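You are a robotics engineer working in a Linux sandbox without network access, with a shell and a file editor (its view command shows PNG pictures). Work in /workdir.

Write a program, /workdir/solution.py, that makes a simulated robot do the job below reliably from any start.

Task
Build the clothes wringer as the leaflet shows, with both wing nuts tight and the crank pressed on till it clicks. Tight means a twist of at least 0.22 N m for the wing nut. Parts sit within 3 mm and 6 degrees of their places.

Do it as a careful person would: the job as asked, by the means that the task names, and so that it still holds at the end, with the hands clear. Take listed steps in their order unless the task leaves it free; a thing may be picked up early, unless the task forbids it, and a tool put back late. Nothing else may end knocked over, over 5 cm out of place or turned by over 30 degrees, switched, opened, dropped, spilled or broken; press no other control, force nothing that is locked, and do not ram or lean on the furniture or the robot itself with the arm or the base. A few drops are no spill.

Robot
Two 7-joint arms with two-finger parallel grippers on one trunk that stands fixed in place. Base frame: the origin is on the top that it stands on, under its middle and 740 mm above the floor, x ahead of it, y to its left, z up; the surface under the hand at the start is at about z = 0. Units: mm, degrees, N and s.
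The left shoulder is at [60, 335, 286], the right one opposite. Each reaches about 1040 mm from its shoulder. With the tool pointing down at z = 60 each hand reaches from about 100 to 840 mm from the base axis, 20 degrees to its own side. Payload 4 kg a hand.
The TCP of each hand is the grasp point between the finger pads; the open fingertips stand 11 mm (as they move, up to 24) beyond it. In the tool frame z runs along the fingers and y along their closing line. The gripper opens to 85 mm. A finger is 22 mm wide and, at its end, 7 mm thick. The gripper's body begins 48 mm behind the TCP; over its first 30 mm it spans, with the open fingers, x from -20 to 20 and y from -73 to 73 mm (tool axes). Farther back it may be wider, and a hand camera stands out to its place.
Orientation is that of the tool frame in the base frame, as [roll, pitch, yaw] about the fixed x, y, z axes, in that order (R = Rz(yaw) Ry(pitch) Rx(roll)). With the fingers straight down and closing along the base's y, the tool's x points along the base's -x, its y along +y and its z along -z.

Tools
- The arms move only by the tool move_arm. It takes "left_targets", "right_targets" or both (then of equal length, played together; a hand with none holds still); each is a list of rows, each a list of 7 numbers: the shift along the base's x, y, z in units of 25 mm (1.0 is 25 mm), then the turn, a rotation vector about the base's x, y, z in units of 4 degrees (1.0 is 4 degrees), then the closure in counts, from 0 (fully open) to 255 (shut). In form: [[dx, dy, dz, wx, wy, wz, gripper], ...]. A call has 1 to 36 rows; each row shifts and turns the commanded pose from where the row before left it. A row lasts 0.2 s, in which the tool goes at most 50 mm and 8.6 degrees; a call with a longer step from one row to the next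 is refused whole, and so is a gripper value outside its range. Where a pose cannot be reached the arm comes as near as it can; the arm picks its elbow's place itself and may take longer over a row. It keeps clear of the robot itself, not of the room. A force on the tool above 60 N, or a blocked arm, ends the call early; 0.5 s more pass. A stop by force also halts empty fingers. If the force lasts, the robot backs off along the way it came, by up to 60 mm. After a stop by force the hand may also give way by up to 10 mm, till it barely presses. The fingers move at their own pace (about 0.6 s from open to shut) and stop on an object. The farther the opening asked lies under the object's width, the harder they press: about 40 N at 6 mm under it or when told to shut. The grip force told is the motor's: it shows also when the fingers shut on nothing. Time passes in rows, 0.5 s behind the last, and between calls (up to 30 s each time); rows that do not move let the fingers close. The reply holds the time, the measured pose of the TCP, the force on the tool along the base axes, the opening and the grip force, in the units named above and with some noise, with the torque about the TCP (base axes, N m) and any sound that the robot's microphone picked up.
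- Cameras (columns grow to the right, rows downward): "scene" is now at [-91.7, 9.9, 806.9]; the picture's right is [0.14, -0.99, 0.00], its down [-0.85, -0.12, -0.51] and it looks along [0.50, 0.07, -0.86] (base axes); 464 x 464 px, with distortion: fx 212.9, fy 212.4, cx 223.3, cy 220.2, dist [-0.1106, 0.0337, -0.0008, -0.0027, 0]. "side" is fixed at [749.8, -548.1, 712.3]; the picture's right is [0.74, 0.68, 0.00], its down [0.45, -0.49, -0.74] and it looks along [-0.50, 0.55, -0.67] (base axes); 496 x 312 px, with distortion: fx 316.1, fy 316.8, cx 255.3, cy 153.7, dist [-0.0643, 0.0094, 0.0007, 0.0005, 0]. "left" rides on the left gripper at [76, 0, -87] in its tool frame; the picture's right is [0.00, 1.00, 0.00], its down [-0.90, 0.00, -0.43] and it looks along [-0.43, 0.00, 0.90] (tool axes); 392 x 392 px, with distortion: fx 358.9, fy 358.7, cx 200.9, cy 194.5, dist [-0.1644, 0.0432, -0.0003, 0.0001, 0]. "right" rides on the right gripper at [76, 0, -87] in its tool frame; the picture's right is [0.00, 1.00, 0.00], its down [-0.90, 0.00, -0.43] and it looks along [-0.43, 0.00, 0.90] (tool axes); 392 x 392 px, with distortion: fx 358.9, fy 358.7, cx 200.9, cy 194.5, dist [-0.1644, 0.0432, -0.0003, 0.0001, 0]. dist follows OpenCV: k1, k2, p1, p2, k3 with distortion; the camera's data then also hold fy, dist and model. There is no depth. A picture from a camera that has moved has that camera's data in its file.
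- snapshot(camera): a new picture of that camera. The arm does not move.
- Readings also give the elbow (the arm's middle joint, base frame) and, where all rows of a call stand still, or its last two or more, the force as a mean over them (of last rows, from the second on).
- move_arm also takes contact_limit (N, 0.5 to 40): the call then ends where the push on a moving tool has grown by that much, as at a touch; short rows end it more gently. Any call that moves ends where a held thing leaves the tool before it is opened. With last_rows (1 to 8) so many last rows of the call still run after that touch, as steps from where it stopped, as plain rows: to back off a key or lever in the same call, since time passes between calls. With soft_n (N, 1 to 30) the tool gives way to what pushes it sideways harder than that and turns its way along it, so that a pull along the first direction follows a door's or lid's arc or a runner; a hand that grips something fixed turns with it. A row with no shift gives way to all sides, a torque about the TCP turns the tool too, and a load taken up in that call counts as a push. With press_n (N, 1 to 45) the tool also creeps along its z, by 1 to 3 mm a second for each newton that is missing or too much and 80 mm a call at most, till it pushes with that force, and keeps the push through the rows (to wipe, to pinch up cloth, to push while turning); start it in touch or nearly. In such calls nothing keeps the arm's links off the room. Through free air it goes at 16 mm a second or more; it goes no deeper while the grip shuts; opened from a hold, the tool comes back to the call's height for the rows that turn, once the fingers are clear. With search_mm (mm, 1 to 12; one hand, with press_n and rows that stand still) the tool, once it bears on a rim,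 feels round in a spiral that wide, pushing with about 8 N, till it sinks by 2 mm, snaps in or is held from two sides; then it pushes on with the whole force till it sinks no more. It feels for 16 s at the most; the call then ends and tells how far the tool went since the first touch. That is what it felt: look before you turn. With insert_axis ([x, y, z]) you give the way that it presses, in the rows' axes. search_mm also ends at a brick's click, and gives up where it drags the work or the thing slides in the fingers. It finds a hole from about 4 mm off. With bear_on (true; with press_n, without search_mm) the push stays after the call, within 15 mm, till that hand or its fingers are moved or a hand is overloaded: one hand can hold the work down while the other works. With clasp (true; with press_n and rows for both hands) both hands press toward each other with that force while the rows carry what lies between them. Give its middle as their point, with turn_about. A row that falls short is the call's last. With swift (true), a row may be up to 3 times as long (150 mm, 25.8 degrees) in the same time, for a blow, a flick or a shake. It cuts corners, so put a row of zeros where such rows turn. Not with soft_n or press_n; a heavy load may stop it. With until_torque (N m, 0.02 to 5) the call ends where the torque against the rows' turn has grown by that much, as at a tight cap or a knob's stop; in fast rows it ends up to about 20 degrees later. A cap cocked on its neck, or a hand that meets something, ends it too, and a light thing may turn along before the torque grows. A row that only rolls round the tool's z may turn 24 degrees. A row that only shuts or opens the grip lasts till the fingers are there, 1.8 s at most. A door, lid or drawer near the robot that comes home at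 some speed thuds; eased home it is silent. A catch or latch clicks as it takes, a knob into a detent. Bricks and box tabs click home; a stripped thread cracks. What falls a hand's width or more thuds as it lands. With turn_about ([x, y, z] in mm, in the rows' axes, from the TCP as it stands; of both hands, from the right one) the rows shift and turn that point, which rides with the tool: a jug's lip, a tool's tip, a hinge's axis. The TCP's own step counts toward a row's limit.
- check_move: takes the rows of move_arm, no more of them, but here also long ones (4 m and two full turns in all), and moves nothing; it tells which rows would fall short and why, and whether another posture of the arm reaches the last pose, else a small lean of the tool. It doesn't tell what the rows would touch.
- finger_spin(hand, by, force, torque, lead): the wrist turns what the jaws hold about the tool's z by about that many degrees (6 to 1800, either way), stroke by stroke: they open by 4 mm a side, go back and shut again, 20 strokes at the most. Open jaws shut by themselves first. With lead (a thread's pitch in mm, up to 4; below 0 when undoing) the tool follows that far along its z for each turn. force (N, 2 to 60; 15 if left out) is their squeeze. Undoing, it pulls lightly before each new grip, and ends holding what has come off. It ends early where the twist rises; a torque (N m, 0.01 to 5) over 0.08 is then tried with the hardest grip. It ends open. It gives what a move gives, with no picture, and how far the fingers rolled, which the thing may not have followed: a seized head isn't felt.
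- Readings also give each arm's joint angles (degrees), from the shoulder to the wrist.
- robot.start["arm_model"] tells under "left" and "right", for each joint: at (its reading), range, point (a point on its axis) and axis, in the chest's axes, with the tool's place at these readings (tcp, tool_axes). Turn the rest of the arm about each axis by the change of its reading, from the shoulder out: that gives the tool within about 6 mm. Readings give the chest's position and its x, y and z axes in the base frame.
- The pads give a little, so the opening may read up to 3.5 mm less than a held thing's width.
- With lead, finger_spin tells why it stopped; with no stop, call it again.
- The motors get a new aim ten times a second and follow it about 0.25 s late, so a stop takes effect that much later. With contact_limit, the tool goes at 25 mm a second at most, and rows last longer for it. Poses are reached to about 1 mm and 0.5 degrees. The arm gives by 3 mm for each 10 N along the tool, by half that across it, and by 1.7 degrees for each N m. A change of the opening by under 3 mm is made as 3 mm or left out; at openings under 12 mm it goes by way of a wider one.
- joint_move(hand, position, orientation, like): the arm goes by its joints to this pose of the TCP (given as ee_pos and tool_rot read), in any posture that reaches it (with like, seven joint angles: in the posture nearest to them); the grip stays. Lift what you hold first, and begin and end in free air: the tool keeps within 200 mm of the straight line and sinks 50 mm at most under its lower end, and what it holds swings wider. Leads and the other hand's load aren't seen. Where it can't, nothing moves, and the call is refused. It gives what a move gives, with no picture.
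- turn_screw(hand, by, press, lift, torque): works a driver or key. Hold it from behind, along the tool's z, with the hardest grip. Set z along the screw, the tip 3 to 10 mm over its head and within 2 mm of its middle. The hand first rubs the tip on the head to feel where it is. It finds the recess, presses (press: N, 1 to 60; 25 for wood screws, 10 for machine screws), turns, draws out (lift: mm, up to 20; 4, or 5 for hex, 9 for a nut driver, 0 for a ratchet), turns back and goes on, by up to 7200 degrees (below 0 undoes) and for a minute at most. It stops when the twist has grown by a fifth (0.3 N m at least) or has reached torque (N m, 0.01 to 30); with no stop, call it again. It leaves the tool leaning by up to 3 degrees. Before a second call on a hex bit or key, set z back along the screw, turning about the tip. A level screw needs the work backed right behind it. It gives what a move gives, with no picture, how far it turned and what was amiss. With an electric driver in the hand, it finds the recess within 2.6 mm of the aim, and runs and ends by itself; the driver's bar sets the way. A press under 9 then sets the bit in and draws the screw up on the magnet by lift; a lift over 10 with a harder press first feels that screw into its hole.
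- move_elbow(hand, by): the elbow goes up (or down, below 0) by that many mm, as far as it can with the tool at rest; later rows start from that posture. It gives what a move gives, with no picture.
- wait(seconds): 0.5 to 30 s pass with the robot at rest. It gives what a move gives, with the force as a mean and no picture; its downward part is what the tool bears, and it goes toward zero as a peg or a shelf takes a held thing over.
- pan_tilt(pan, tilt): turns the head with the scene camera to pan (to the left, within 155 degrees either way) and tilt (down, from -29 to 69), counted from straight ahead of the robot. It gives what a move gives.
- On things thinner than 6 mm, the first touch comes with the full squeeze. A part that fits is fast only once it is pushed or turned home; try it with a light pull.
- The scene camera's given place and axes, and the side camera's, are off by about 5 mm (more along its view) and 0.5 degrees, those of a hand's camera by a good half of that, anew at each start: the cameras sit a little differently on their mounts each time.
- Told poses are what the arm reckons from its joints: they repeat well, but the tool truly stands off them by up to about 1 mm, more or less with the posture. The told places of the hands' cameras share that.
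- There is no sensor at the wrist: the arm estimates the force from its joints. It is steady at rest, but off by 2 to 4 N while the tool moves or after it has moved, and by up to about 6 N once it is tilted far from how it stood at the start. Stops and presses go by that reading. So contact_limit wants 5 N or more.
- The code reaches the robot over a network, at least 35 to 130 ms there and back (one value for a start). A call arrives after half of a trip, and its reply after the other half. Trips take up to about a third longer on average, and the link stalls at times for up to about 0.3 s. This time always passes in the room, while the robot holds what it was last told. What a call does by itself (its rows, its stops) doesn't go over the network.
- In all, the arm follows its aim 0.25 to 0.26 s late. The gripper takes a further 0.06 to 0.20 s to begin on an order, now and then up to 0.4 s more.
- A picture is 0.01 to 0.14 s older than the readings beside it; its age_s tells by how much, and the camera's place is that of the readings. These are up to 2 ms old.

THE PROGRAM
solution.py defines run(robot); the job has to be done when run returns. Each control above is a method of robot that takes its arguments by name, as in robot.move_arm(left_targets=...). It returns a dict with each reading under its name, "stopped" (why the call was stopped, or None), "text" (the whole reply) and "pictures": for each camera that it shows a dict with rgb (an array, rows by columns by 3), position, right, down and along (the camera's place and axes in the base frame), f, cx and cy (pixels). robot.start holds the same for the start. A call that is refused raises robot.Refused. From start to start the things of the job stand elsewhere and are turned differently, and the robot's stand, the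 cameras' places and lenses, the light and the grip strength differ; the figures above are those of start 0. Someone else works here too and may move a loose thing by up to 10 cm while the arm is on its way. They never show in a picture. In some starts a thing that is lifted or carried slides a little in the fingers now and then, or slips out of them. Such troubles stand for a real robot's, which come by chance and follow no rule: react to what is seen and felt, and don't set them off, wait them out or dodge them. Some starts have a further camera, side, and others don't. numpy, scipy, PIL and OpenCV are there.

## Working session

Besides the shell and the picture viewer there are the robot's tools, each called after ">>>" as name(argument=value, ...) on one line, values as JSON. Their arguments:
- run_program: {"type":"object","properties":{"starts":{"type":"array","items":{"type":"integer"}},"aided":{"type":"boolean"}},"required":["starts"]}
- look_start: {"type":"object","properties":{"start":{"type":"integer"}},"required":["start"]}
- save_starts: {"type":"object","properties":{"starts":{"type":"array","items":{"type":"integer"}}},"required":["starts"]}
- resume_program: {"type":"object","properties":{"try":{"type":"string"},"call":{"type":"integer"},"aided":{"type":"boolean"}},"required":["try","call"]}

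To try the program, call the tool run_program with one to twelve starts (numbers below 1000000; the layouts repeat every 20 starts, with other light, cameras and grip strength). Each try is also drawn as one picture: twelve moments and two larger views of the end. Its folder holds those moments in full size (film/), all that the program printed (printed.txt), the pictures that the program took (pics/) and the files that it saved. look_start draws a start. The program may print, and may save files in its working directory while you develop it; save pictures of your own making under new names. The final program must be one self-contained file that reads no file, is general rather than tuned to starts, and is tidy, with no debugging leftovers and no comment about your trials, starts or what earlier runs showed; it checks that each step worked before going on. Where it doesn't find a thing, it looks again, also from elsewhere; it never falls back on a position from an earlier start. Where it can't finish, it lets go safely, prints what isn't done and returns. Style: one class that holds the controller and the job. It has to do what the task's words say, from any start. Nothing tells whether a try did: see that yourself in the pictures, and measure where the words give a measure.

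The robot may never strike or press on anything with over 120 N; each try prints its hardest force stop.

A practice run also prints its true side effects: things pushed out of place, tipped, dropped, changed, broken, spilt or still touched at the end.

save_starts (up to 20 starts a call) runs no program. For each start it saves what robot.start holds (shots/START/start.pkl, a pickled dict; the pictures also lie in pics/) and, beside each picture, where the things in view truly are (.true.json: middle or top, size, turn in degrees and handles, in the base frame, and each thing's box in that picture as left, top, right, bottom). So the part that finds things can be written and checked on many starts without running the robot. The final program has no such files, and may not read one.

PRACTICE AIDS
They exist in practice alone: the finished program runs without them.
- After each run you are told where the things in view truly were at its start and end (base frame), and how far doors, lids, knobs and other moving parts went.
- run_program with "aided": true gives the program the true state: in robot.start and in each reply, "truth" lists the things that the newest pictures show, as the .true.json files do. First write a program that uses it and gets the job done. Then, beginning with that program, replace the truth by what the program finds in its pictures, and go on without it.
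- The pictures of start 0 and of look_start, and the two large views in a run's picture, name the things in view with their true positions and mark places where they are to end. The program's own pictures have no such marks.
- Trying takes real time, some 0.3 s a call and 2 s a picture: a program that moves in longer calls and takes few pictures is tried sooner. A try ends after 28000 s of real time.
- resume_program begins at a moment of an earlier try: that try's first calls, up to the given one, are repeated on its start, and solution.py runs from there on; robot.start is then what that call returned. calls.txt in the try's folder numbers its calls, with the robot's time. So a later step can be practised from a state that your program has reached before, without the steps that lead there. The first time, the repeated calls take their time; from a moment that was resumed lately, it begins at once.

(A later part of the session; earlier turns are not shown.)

View /tmp/m.png

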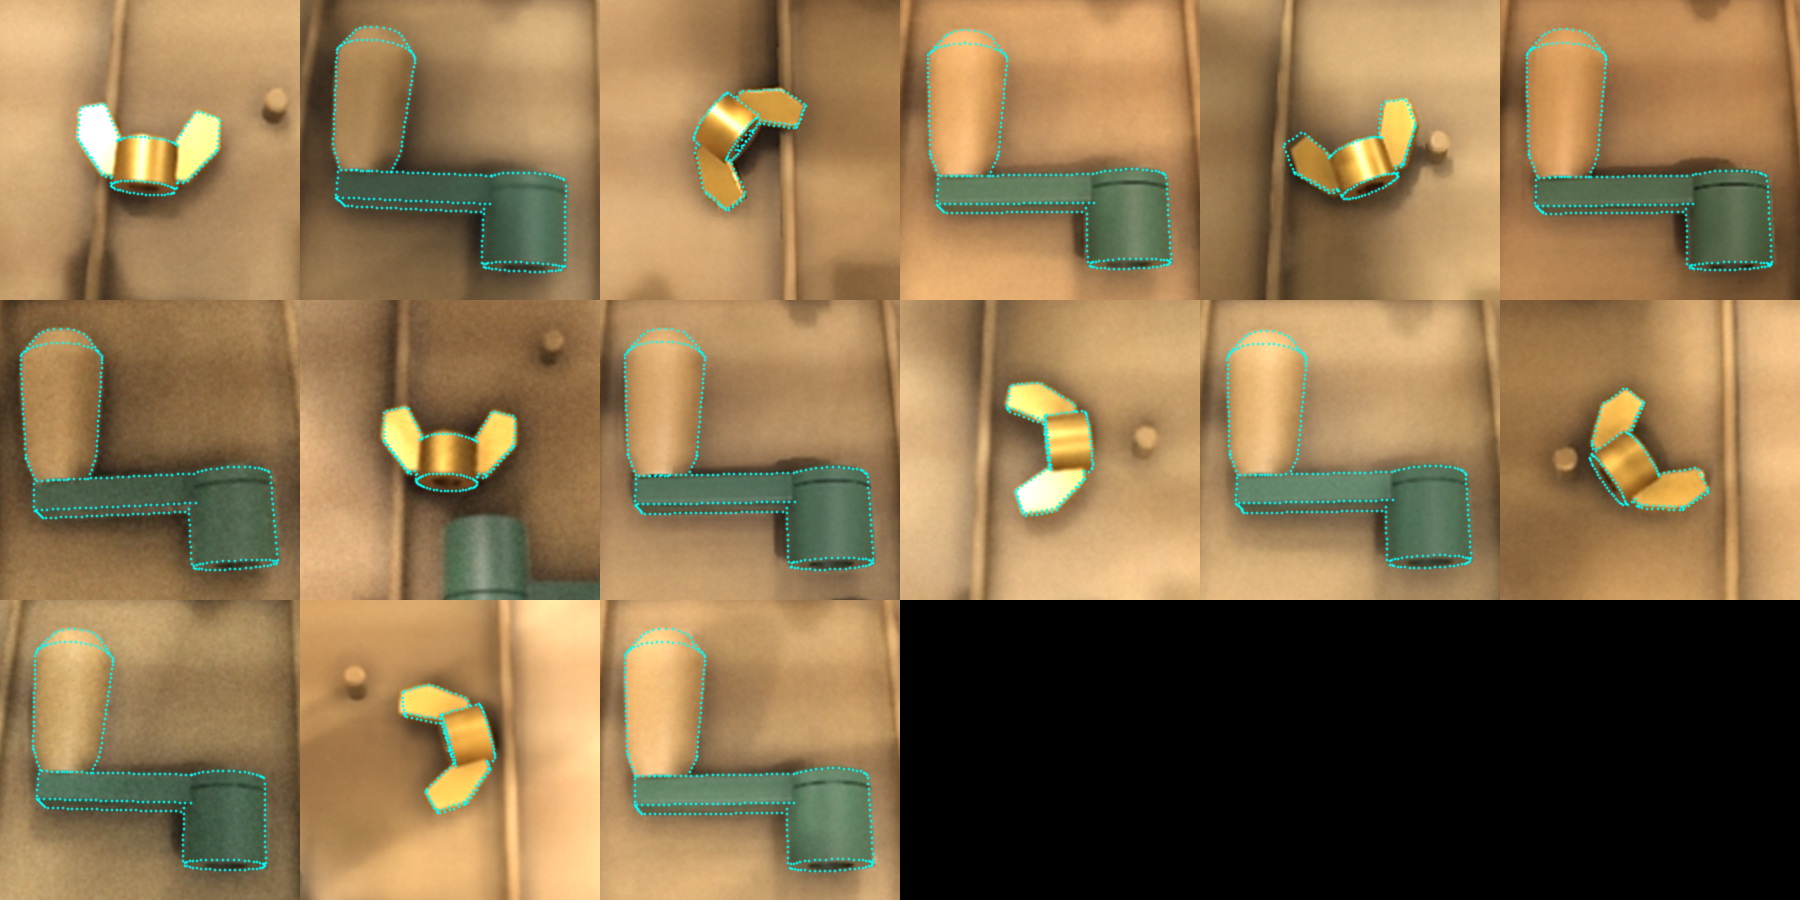

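```bash
cd /workdir; wc -l src/*; cat src/1_geo.py src/0_dev.py
```

```text
   46 src/0_dev.py
  105 src/1_geo.py
  188 src/2_parts.py
  208 src/3_vis.py
  125 src/4_ctl.py
   91 src/exp1.py
   19 src/exp2.py
  109 src/exp3.py
   16 src/exp4.py
  907 total
"""Builds the clothes wringer with two arms and their hand cameras."""
from functools import cache
from itertools import product
from types import SimpleNamespace

import cv2
import numpy as np
from scipy.spatial import ConvexHull
from scipy.spatial.transform import Rotation

X, Y, Z = np.eye(3)


# ---------------------------------------------------------------- poses (4 x 4, mm and degrees)

def shift(x=0.0, y=0.0, z=0.0):
    pose = np.eye(4)
    pose[:3, 3] = x, y, z
    return pose


def turn(axis, angle=1.0):
    pose = np.eye(4)
    pose[:3, :3] = Rotation.from_rotvec(np.multiply(axis, angle), degrees=True).as_matrix()
    return pose


def nudge(six):
    """Pose from a shift and a rotation vector."""
    return shift(*six[:3]) @ turn(six[3:])


def six_of(pose):
    return np.r_[pose[:3, 3], Rotation.from_matrix(pose[:3, :3]).as_rotvec(degrees=True)]


def inv(pose):
    return np.linalg.inv(pose)


def apply(pose, points):
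    return np.asarray(points, float) @ pose[:3, :3].T + pose[:3, 3]


def norm(v):
    return np.linalg.norm(v, axis=-1)


def heading(v):
    return np.degrees(np.arctan2(v[1], v[0]))


def wrap(angle, period=360.0):
    return (angle + period / 2) % period - period / 2


# ---------------------------------------------------------------- shapes made of convex solids

def box(x, y, z):
    return np.array([(a, b, c) for a in x for b in y for c in z], float)


def lathe(axis, profile, at=(0, 0, 0), sides=24):
    """Round solid about a coordinate axis; the profile lists (place on the axis, radius)."""
    angle = np.arange(sides) * 2 * np.pi / sides
    rings = [np.c_[np.full(sides, s), r * np.cos(angle), r * np.sin(angle)] for s, r in profile]
    return np.roll(np.vstack(rings), axis, axis=1) + at


def slab(axis, span, outline):
    """A convex outline in the other two coordinates, drawn out along a coordinate axis."""
    return np.array([np.insert(np.array(p, float), axis, s) for s in span for p in outline])


def mirrored(solids, *signs):
    return list(solids) + [s * sign for sign in signs for s in solids]


def depth_in(planes, points):
    """How far the points lie inside the deepest solid (negative outside)."""
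    return np.max([-(points @ p[:, :3].T + p[:, 3]).max(-1) for p in planes], axis=0)


def make_shape(solids, spacing=2.5):
    """Bounding planes of the solids and sample points on their edges."""
    planes, samples = [], []
    for corners in solids:
        hull = ConvexHull(corners)
        normal = hull.equations[:, :3]
        planes.append(np.unique(hull.equations.round(5), axis=0))
        for i, neighbours in enumerate(hull.neighbors):
            for k, j in enumerate(neighbours):
                if j > i and normal[i] @ normal[j] < 0.9999:
                    a, b = corners[np.delete(hull.simplices[i], k)]
                    count = max(1, round(norm(b - a) / spacing))
                    for t in (np.arange(count) + 0.5) / count:
                        samples.append(np.r_[a + t * (b - a), (b - a) / norm(b - a), normal[i], normal[j]])
    point, tangent, face_a, face_b = np.split(np.array(samples), 4, axis=1)
    sharp = (face_a * face_b).sum(1) < 0.85
    angle = (np.arange(12) + 0.5)[:, None, None] * np.pi / 6
    ring = point + 0.2 * (np.cos(angle) * face_a + np.sin(angle) * np.cross(tangent, face_a))
    filled = (depth_in(planes, ring) > 0).sum(0)
    keep = (filled < 12) & ~(sharp & (filled == 6))
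    return SimpleNamespace(planes=planes, point=point[keep], tangent=tangent[keep], face_a=face_a[keep],
                           face_b=face_b[keep], sharp=sharp[keep], corners=np.vstack(solids))
import pickle as _pk, time as _t, os as _os
np.set_printoptions(precision=2, suppress=True, linewidth=200)
def log(*a):
    with open('log.txt', 'a') as f: f.write(' '.join(' '.join(map(str,a)).split()).replace('[ ','[')+'\n')
class Spy:
    """numbers the calls, logs them and keeps the truth"""
    def __init__(s, r, n=0):
        s.r = r; s.start = r.start; s.Refused = r.Refused; s.n = n; s.truth = r.start.get('truth'); s.t0=_t.time(); s.quiet=False
    def __getattr__(s, name):
        def f(**k):
            s.n += 1
            o = getattr(s.r, name)(**k)
            if name == 'snapshot':
                s.truth = o.get('truth'); s.pic = o['pictures'][k['camera']]
                log(f'#{s.n} snap', k['camera'])
            elif name == 'check_move': log(f'#{s.n} check', o['text'])
            else:
                h = k.get('hand') or ('left' if 'left_targets' in k else 'right')
                opt = {a: b for a, b in k.items() if 'targets' not in a and a != 'hand'}
                extra = [l for l in o['text'].split('\n') if l and not l.startswith(('time','left_','right_','chest','head','left joints','right joints','stopped')) and name!='move_elbow']
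                log(f"#{s.n} t{o['time']:.0f}/{_t.time()-s.t0:.0f} {name if name!='move_arm' else len(k[h+'_targets'])} {h[0]}", opt or '', np.array(o[h+'_ee_pos']), np.array(o[h+'_tool_rot']), 'F', np.array(o.get(h+'_mean force', o[h+'_contact_force'])), 'T', np.array(o[h+'_torque']), 'o', o[h+'_opening'], o[h+'_grip_force'], 'j', np.round(o[h+'_joint angles']).astype(int)[2:], (o['stopped'] or '')[:110], extra or '')
            return o
        return f
def overlay(view, items, tag, scale=2):
    im = cv2.resize(view.rgb.clip(0, 255).astype(np.uint8), None, fx=scale, fy=scale, interpolation=cv2.INTER_CUBIC)
    for i, (shape, pose) in enumerate(items):
        for q in seen_edges(view, shape, pose, items[:i] + items[i+1:])[1]:
            cv2.circle(im, tuple(int(round(x)) for x in (q + 0.5) * scale - 0.5), 1, (0, 255, 255) if i else (255, 0, 255), -1)
    cv2.imwrite(tag + '.jpg', im[::-1, ::-1, ::-1])
    _pk.dump(dict(rgb=view.rgb.astype(np.uint8), tool=view.tool, camera=view.camera, focal=view.focal, centre=view.centre, dist=view.dist, poses=[p for _, p in items]), open(tag + '.pkl', 'wb'))
def keep(w, tag):
    _pk.dump({k: v for k, v in vars(w).items() if k not in ('robot', 'state')}, open(f'state_{w.robot.n}.pkl', 'wb')); log('==== KEEP', tag, w.robot.n)
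def true_pose(t):
    n = t['name']; P = shift(*t['centre']) @ turn(Z, t['yaw'])
    if n == 'wringer frame': return P @ shift(z=-101)
    if n == 'drip pan': return P @ shift(z=-11)
    if 'block' in n: return P
    if n == 'crank roller': return P @ turn(Z, 90) @ shift(x=-18)
    if n == 'top roller': return P @ turn(Z, 90)
    if n == 'leaf spring': return P @ shift(z=-9)
    if n == 'top bar': return P @ shift(z=-8)
    if n == 'wing nut': return P @ turn(X, t['tilt']) @ shift(z=-11.5)
    if n == 'wringer crank': return P @ turn(Z, -90) @ turn(X, 90) @ shift(-35, 0, 24)
    return P
def restore(w, path):
    d = _pk.load(open(path, 'rb')); vars(w).update(d); w.robot.n = int(path.split('_')[-1][:-4])
```

```bash
cd /workdir; cat src/2_parts.py src/3_vis.py
```

```text
# ---------------------------------------------------------------- the wringer's parts and the hand

HALF_TURN = turn(Z, 180)
DOWN = np.diag([-1.0, 1.0, -1.0, 1.0])
SIDE = {"left": 1, "right": -1}
UPRIGHT, STUD, FRAME_TOP, STUD_TOP = 95.0, 18.0, 165.8, 202.0


def frame_solids():
    cheek = slab(0, (88.4, 101.6), [(6.85, 11.5), (37.3, 11.5), (27.9, FRAME_TOP), (9.45, FRAME_TOP), (6.85, 160.8)])
    sill = box((88.4, 101.6), (-6.85, 6.85), (11.5, 44))
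    stud = lathe(2, [(FRAME_TOP, 3.8), (STUD_TOP, 3.8)], (UPRIGHT, STUD, 0))
    return [box((-122, 122), (-55, 55), (2, 11.5))] + mirrored([cheek, cheek * [1, -1, 1], sill, stud], [-1, -1, 1])


def pan_solids():
    walls = [box((-74, 74), (27.3, 28.3), (0, 22.3)), box((73, 74), (-28.3, 28.3), (0, 22.3))]
    return [box((-74, 74), (-28.3, 28.3), (0, 1))] + mirrored(walls, [-1, -1, 1])


def block_solids(half):
    flange = box((8.15, 12.6), (-12.8, 12.8), (-half, half))
    return [box((-8.15, 8.15), (-6, 6), (-half, half))] + mirrored([flange], [-1, 1, 1])


ROLLER = [lathe(0, [(-79.7, 18.5), (-78.2, 20), (78.2, 20), (79.7, 18.5)], sides=32)]


def shaft(end):
    return lathe(0, [(-110, 5), (end, 5)])


def spring_solids():
    def leaf(a, b, half):
        return slab(1, (-half, half), [a, b, (b[0], b[1] + 3.5), (a[0], a[1] + 3.5)])
    arm = [leaf((18, 13.6), (50.5, 8.4), 13), leaf((50.5, 8.4), (84.8, 0.5), 13), leaf((84.8, 0), (106, 0), 5.6)]
    return [leaf((-18, 13.6), (18, 13.6), 13)] + mirrored(arm, [-1, 1, 1])


def bar_solids():
    hole_rim = lathe(2, [(15, 4.65), (16.3, 4.65)], (UPRIGHT, STUD, 0), 16)
    return [box((-110, 110), (-29, 29), (0, 16))] + mirrored([hole_rim], [-1, -1, 1])


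def nut_solids():
    wing = slab(1, (-1.8, 1.8), [(7.2, 2.6), (11.5, 2.6), (19.5, 12.2), (19.9, 21.1), (12.9, 22.7), (7.2, 12)])
    bore_rim = lathe(2, [(11, 4.3), (12.3, 4.3)], sides=12)
    return [lathe(2, [(0, 9), (12, 9)]), bore_rim] + mirrored([wing], [-1, 1, 1])


def crank_solids():
    handle = lathe(0, [(24.5, 6.8), (32.4, 10.1), (63, 12.3), (69.5, 7.75)], (0, 0, -47.3))
    return [lathe(0, [(0, 11.7), (24.5, 11.7)]), box((16.4, 24.5), (-6.5, 6.5), (-53.7, -9)), handle]


def tip_reach(opening):
    """How far the fingertips stand beyond the TCP."""
    return np.sqrt(57.15 ** 2 - (opening / 2 - 5.2) ** 2) - 32.4


def pad_solids(opening):
    tip = tip_reach(opening)
    outline = [(-10.9, tip - 37.3), (10.9, tip - 37.3), (10.9, tip - 3.3), (8.1, tip), (-8.1, tip), (-10.9, tip - 3.3)]
    return mirrored([slab(1, (opening / 2, opening / 2 + 6.6), outline)], [1, -1, 1])


def finger_solids(opening):
    tip, inner = tip_reach(opening), opening / 2
    links = np.vstack([box((-13.5, 13.5), (inner, inner + 14), [tip - 37]),
                       box((-20, 20), (inner, max(inner + 31, 62)), [-48])])
    return mirrored([box((-11, 11), (inner, inner + 7.5), (tip - 37, tip)), links], [1, -1, 1])


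@cache
def hand_shape(opening):
    return make_shape(finger_solids(opening) + [
        box((-20, 20), (-73, 73), (-78, -48)), lathe(2, [(-90, 38), (-170, 46), (-350, 50)], sides=12),
        box((-53, -30), (-25, 25), (-118, -78)), box((66, 102), (-25, 25), (-115, -80)),
        box((0, 84), (-45, 45), (-160, -110))], 6)


@cache
def finger_shape(opening):
    """The fingers with a margin, as they hide things from the hand's camera."""
    return make_shape([solid + np.sign(solid - solid.mean(0)) * [1, 0.5, 1] for solid in finger_solids(opening)], 50)


def gap(a, pose_a, b, pose_b):
    """About how far apart two shapes are; negative where they overlap."""
    between = inv(pose_a) @ pose_b
    nearest = 30.0
    for shape, points in ((a, apply(between, b.point)), (b, apply(inv(between), a.point))):
        points = points[np.all((points > shape.corners.min(0) - 30) & (points < shape.corners.max(0) + 30), axis=1)]
        if len(points):
            nearest = min(nearest, -depth_in(shape.planes, points).max())
    return nearest


def grasp(tip, width, yaw=0.0, lean=0.0):
    """A hold with the fingertips at a point of the part, from above."""
    return SimpleNamespace(tool=shift(*tip) @ turn(Z, yaw) @ DOWN @ turn(Y, lean) @ shift(z=-tip_reach(width)),
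                           width=width, lean=lean, tip=np.array(tip, float))


def make_rest(shape, body, up):
    """A way to lie on a level top, with points on and around the body that are weighted for matching its outline."""
    pose = np.eye(4)
    pose[:3, :3] = Rotation.align_vectors([Z], [up])[0].as_matrix()
    pose[2, 3] = -apply(pose, shape.corners)[:, 2].min()
    corners = apply(pose, np.vstack(body))
    low, high = corners.min(0), corners.max(0)
    margin = 4 + 0.04 * norm(high - low)
    xs, ys = (np.linspace(low[i] - margin, high[i] + margin, 15) for i in (0, 1))
    columns = np.stack(np.meshgrid(xs, ys, np.arange(high[2], 0, -1.0)), -1).reshape(225, -1, 3)
    filled = depth_in(shape.planes[:len(body)], apply(inv(pose), columns)) > -0.3
    points, on = columns[np.arange(225), filled.argmax(1)], filled.any(1)
    points[~on, 2] = np.median(points[on, 2])
    return SimpleNamespace(pose=pose, points=points, on=on, radius=norm((high - low)[:2]) / 2,
                           middle=points[on].mean(0))


def make_part(body, colours, ups=(Z,), trim=(), spacing=2.5):
    """A shape with the tints of its body (see tint) and the directions that can point up when it lies loose."""
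    part = make_shape([*body, *trim], spacing)
    part.colours = np.array(colours)
    part.rests = [make_rest(part, body, up) for up in ups]
    return part


WOOD = np.array([(0.0, 0.0, 0.1), (0.05, -0.08, -0.4)])
GREEN = [(-0.42, 0.12, -0.25)]
BRASS = [(0.08, -0.47, -0.1), (0.0, -0.35, 0.45), (-0.17, -0.12, 0.75), (-0.21, 0.22, 0.8)]
PARTS = {
    "frame": make_part(frame_solids(), GREEN),
    "drip pan": make_part(pan_solids(), [(-0.18, 0.25, 0.0), (-0.18, 0.27, 0.55)]),
    "bearing block": make_part(block_solids(11), BRASS, (Z, X, Y), spacing=1.5),
    "crank roller": make_part(ROLLER, [(-0.14, 0.13, 0.5)], trim=[shaft(146), lathe(0, [(122.3, 9), (126.3, 9)])]),
    "top roller": make_part(ROLLER, [(0.42, 0.07, -0.3)], trim=[shaft(110)]),
    "pressure block": make_part(block_solids(14), [(0.11, 0.07, -0.6), (0.05, 0.15, -0.25)], (Z, X, Y), spacing=1.5),
    "leaf spring": make_part(spring_solids(), [(-0.25, 0.38, -0.45)]),
    "top bar": make_part(bar_solids(), [(0.16, -0.13, -0.05), (0.1, 0.03, 0.25)]),
    "wing nut": make_part(nut_solids(), BRASS, (Z, Y, -Z), spacing=1.5),
    "crank": make_part(crank_solids()[:2], GREEN, [(0.12, side, 0.12) for side in (1, -1)], crank_solids()[2:], 1.5),
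}
FRAME = PARTS["frame"]


def lean_of(pose):
    """Rotation vector that leans a tool from pointing straight down to this pose."""
    axis = np.cross(-Z, pose[:3, 2])
    return axis / max(norm(axis), 1e-9) * np.degrees(np.arctan2(norm(axis), -pose[2, 2]))


def yaw_of(pose):
    return heading((turn(-lean_of(pose)) @ pose @ DOWN)[:3, 0])


def tool_at(point, yaw, lean=(0, 0, 0)):
    return shift(*point) @ turn(lean) @ turn(Z, yaw) @ DOWN


def wrist_from_shoulder(hand, pose):
    return apply(pose, [0, 0, -310]) - [60, 332 * SIDE[hand], 286]


def easy_yaw(hand, pose):
    """The yaw at which the last joint is near the middle of its range."""
    return heading(wrist_from_shoulder(hand, pose)) + 175 * SIDE[hand]


def strain(hand, pose):
    """How awkward a pose is for the arm: about 1 where a joint reaches its end."""
    wrist = wrist_from_shoulder(hand, pose)
    span = norm(wrist)
    if not 250 < span < 705:
        return 10.0
    out = np.r_[wrist[:2], 0] / norm(wrist[:2])
    pitch = np.arcsin(wrist[2] / span) - np.arccos((span ** 2 + 314 ** 2 - 421 ** 2) / (2 * span * 314))
    bend = np.degrees(np.arccos((np.cos(pitch) * out + np.sin(pitch) * Z) @ pose[:3, 2]))
    roll = abs(wrap(yaw_of(pose) - easy_yaw(hand, pose)))
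    return (roll / 200) ** 6 + (bend / 115) ** 16 + (235 / span) ** 10 + (span / 720) ** 12


def about(pose, six):
    """The pose shifted and turned about its own origin, along the base's axes."""
    return shift(*(pose[:3, 3] + six[:3])) @ turn(six[3:]) @ shift(*-pose[:3, 3]) @ pose


# ---------------------------------------------------------------- pictures and fitting shapes to them

def camera_of(picture):
    camera = np.eye(4)
    camera[:3] = np.c_[picture["right"], picture["down"], picture["along"], picture["position"]]
    return camera


def make_view(picture, tool, mount, opening, table):
    """A hand camera's picture, with the poses of the tool and the camera; table is the table's tint."""
    rgb = picture["rgb"].astype(np.float32)
    tone = cv2.GaussianBlur(rgb / 255, (0, 0), 0.7)
    view = SimpleNamespace(
        rgb=rgb, tool=tool, camera=tool @ mount, blockers=[(finger_shape(round(opening)), tool)],
        tint=tint(255 * tone) - table, fingers=np.zeros(rgb.shape[:2], np.float32),
        slopes=[cv2.Scharr(tone, cv2.CV_32F, *order, scale=1 / 32) for order in ((1, 0), (0, 1))],
        level=cv2.GaussianBlur(norm(tone), (0, 0), 3) + 0.25 * np.median(norm(tone)),
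        focal=np.array([picture["f"], picture.get("fy", picture["f"])]),
        centre=np.array([picture["cx"], picture["cy"]]), dist=np.array(picture.get("dist", np.zeros(5)), float))
    for solid in finger_solids(opening):
        pixels = project(view, apply(tool, solid[:, None] * 0.5 + solid * 0.5).reshape(-1, 3))
        cv2.fillConvexPoly(view.fingers, cv2.convexHull(pixels.astype(np.int32)), 1.0)
    return view


def project(view, points, camera=None):
    """Pixels of base-frame points; points outside the field of view land far outside the picture."""
    local = apply(inv(view.camera if camera is None else camera), points)
    flat = local[..., :2] / np.maximum(local[..., 2:], 1.0)
    x, y = flat[..., 0], flat[..., 1]
    k1, k2, p1, p2, k3 = view.dist
    r2 = np.minimum(x * x + y * y, 1.2)
    bent = flat * (1 + r2 * (k1 + r2 * (k2 + r2 * k3)))[..., None]
    bent += np.stack([2 * p1 * x * y + p2 * (r2 + 2 * x * x), p1 * (r2 + 2 * y * y) + 2 * p2 * x * y], -1)
    return np.clip(bent * view.focal + view.centre, -3000, 3000)


def at_height(view, pixels, z):
    """Where the rays of these pixels meet the level z."""
    matrix = np.array([[view.focal[0], 0, view.centre[0]], [0, view.focal[1], view.centre[1]], [0, 0, 1]])
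    flat = cv2.undistortPoints(np.array(pixels, float).reshape(-1, 1, 2), matrix, view.dist)[:, 0]
    rays = np.c_[flat, np.ones(len(flat))] @ view.camera[:3, :3].T
    return view.camera[:3, 3] + rays * (z - view.camera[2, 3]) / np.minimum(rays[:, 2:], -0.05)


def in_picture(view, pixels, margin=3):
    return np.all((pixels > margin) & (pixels < np.array(view.rgb.shape[1::-1]) - 1 - margin), axis=-1)


def sample(image, pixels):
    pixels = pixels.astype(np.float32)
    return cv2.remap(image, pixels[..., 0], pixels[..., 1], cv2.INTER_LINEAR, borderMode=cv2.BORDER_REPLICATE)


def hidden(shape, pose, points, eye):
    """Which of the base-frame points the shape hides from the eye."""
    back = inv(pose)
    points, eye = apply(back, points), apply(back, eye)
    result = np.zeros(len(points), bool)
    for planes in shape.planes:
        near = points @ planes[:, :3].T + planes[:, 3] + 0.15
        rise = planes[:, :3] @ eye + planes[:, 3] + 0.15 - near
        cross = -near / np.where(np.abs(rise) < 1e-9, 1e-9, rise)
        result |= np.where(rise < 0, cross, 0).max(1).clip(0) < np.where(rise >= 0, cross, 1).min(1).clip(None, 1)
    return result


def seen_edges(view, shape, pose, others=()):
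    """Edge points of the shape that the view shows: own-frame points, their pixels and normals in the picture."""
    eye = view.camera[:3, 3]
    sight = apply(inv(pose), eye) - shape.point
    front_a, front_b = (sight * shape.face_a).sum(1) > 0, (sight * shape.face_b).sum(1) > 0
    index = np.flatnonzero((front_a != front_b) | (front_a & shape.sharp))
    index = index[in_picture(view, project(view, apply(pose, shape.point[index])))]
    for blocker, place in [(shape, pose), *view.blockers, *others]:
        index = index[~hidden(blocker, place, apply(pose, shape.point[index]), eye)]
    points = shape.point[index]
    pixels = project(view, apply(pose, points))
    along = project(view, apply(pose, points + shape.tangent[index])) - pixels
    keep = norm(along) > 0.25 * view.focal[0] / norm(sight[index])
    return points[keep], pixels[keep], (along[:, ::-1] * [1, -1] / norm(along)[:, None].clip(1e-6))[keep]


def edge_strength(view, pixels, normals):
    """Colour change across the given normals, less the change along the edge."""
    right, down = (sample(slope, pixels) for slope in view.slopes)
    nx, ny = normals[..., :1], normals[..., 1:]
    return (norm(right * nx + down * ny) - 0.7 * norm(down * nx - right * ny)).clip(0)


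def nearest_edges(view, pixels, normals, reach):
    """Distance along each normal to the picture's best edge within reach, and a weight for it."""
    steps = np.arange(-reach - 1, reach + 1.01, 0.5)
    strength = edge_strength(view, pixels[:, None] + steps[:, None] * normals[:, None], normals[:, None])
    strength /= sample(view.level, pixels[:, None])
    before, middle, after = strength[:, :-2], strength[:, 1:-1], strength[:, 2:]
    merit = np.where((middle >= before) & (middle > after), middle / (middle + 0.02), 0)
    best = (merit * np.exp(-0.5 * (steps[1:-1] / (0.8 * reach)) ** 2)).argmax(1)
    before, middle, after, merit = (a[np.arange(len(best)), best] for a in (before, middle, after, merit))
    fraction = 0.5 * (before - after) / np.minimum(before - 2 * middle + after, -1e-6)
    return steps[1:-1][best] + 0.5 * fraction.clip(-1, 1), merit ** 2


def fit(scene, slack, start=None, reaches=(8, 6, 4, 3, 2, 2)):
    """Finds the numbers for which scene(numbers), a list of (view, camera pose, shape, pose, other things),
    lies on the pictures' edges. slack is how far each number may be from zero."""
    slack = np.array(slack, float)
    numbers = np.zeros(len(slack)) if start is None else np.array(start, float)
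    for reach in reaches:
        marks = []
        for view, camera, shape, pose, others in scene(numbers):
            view.camera = camera
            points, pixels, normals = seen_edges(view, shape, pose, others)
            offset, weight = nearest_edges(view, pixels, normals, reach) if len(points) else (np.zeros(0),) * 2
            marks.append((points, pixels + offset[:, None] * normals, normals, weight))

        def misses(values):
            return np.concatenate([((project(view, apply(pose, points), camera) - found) * normals).sum(1)
                                   for (view, camera, _, pose, _), (points, found, normals, _)
                                   in zip(scene(values), marks)])

        weight = np.concatenate([mark[3] for mark in marks])
        miss = misses(numbers)
        slope = np.stack([(misses(numbers + 0.01 * unit) - miss) / 0.01 for unit in np.eye(len(slack))], 1)
        step = np.zeros(len(slack))
        for _ in range(5):
            trust = 0.25 * weight / (1 + ((miss + slope @ step) / (0.3 * reach)) ** 2)
            step = -np.linalg.solve(slope.T @ (slope * trust[:, None]) + np.diag(slack ** -2.0),
                                    slope.T @ (miss * trust) + numbers / slack ** 2)
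        numbers = numbers + step
    return numbers


def agreement(view, shape, pose, others=()):
    """Share of the shape's visible edge points that lie on an edge of the picture, and how many there are."""
    _, pixels, normals = seen_edges(view, shape, pose, others)
    if len(pixels) < 8:
        return 0.0, len(pixels)
    offset, weight = nearest_edges(view, pixels, normals, 2)
    return float(np.mean((np.abs(offset) < 1.2) & (weight > 0.15))), len(pixels)



def tint(rgb):
    """Logarithms of red over green, of blue over green and of green."""
    red, green, blue = np.moveaxis(np.log(rgb + 4), -1, 0)
    return np.stack([red - green, blue - green, green], -1)


def likeness(view, colours):
    """For each pixel, how surely it has one of these tints, which are counted from the table's."""
    def near(anchors):
        return np.max([np.exp(-0.5 * (((view.tint - a) / (0.06, 0.08, 0.35)) ** 2).sum(-1)) for a in anchors], axis=0)
    wanted = near(colours)
    return (wanted / (wanted + near(WOOD) + 0.03)).astype(np.float32)


def outline_match(view, like, rest, points):
    """How well the likeness fills the outline and stays out of its surroundings; points are rows of rest.points."""
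    pixels = project(view, points)
    seen = in_picture(view, pixels) & (sample(view.fingers, pixels) < 0.5)
    value = sample(like, pixels) * seen
    on, off = rest.on, ~rest.on
    return (value[:, on].sum(1) / np.maximum(seen[:, on].sum(1), 0.8 * on.sum())
            - 0.7 * value[:, off].sum(1) / np.maximum(seen[:, off].sum(1), 1))


def refine(views, shape, pose, slack, others=(), reaches=(8, 6, 4, 3, 2, 2)):
    """The pose near the given one that fits the pictures best."""
    return about(pose, fit(lambda n: [(v, v.camera, shape, about(pose, n), others) for v in views], slack, reaches=reaches))


def guesses(view, like, rest, pixel):
    """The poses near a pixel at which the outline matches best, one for each fitting turn."""
    centre = at_height(view, [pixel], rest.middle[2] + 2)[0]
    steps = np.linspace(-1, 1, 5) * (2 + 0.12 * rest.radius)
    shifts = np.array([centre + (a, b, 0) for a in steps for b in steps])
    yaws = np.linspace(0, 360, int(24 + 0.4 * rest.radius) // 2 * 2, endpoint=False)
    turned = [turn(Z, yaw) @ shift(*-rest.middle) for yaw in yaws]
    points = np.array([apply(t, rest.points) for t in turned])[:, None] + shifts[:, None]
    match = outline_match(view, like, rest, points.reshape(-1, 225, 3)).reshape(len(yaws), -1)
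    best = match.max(1)
    peaks = np.flatnonzero((best >= np.roll(best, 1)) & (best > np.roll(best, -1)))
    return [(best[i], shift(*shifts[match[i].argmax()]) @ turned[i] @ rest.pose, rest) for i in peaks]


def search(view, part, allowed):
    """Sightings of a part in the picture, at places that allowed(point) lets through."""
    like = likeness(view, part.colours) * (view.fingers < 0.5)
    size = 0.55 * part.rests[0].radius * view.focal[0] / view.camera[2, 3]
    mass = cv2.GaussianBlur(cv2.resize(like, None, fx=0.5, fy=0.5, interpolation=cv2.INTER_AREA), (0, 0), size / 2)
    rows, columns = np.nonzero((mass == cv2.dilate(mass, np.ones((9, 9)))) & (mass > 0.05))
    pixels = 2 * np.c_[columns, rows][np.argsort(-mass[rows, columns])] + 0.5
    sightings = []
    for pixel in [p for p in pixels if allowed(at_height(view, [p], 15)[0])][:10]:
        options = sorted((g for rest in part.rests for g in guesses(view, like, rest, pixel)), key=lambda g: -g[0])
        fitted = []
        for match, pose, rest in options[:10]:
            if match > max(0.25, 0.6 * options[0][0]):
                pose = refine([view], part, pose, [4, 4, 1, 0.3, 0.3, 8], reaches=(6, 4, 3, 2, 2))
                match = outline_match(view, like, rest, apply(pose @ inv(rest.pose), rest.points)[None])[0]
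                edges = agreement(view, part, pose)[0]
                fitted.append(SimpleNamespace(pose=pose, rest=rest, score=edges + 0.6 * match, edges=edges, match=match))
        if fitted:
            sightings.append(max(fitted, key=lambda s: s.score))
    return sightings
```

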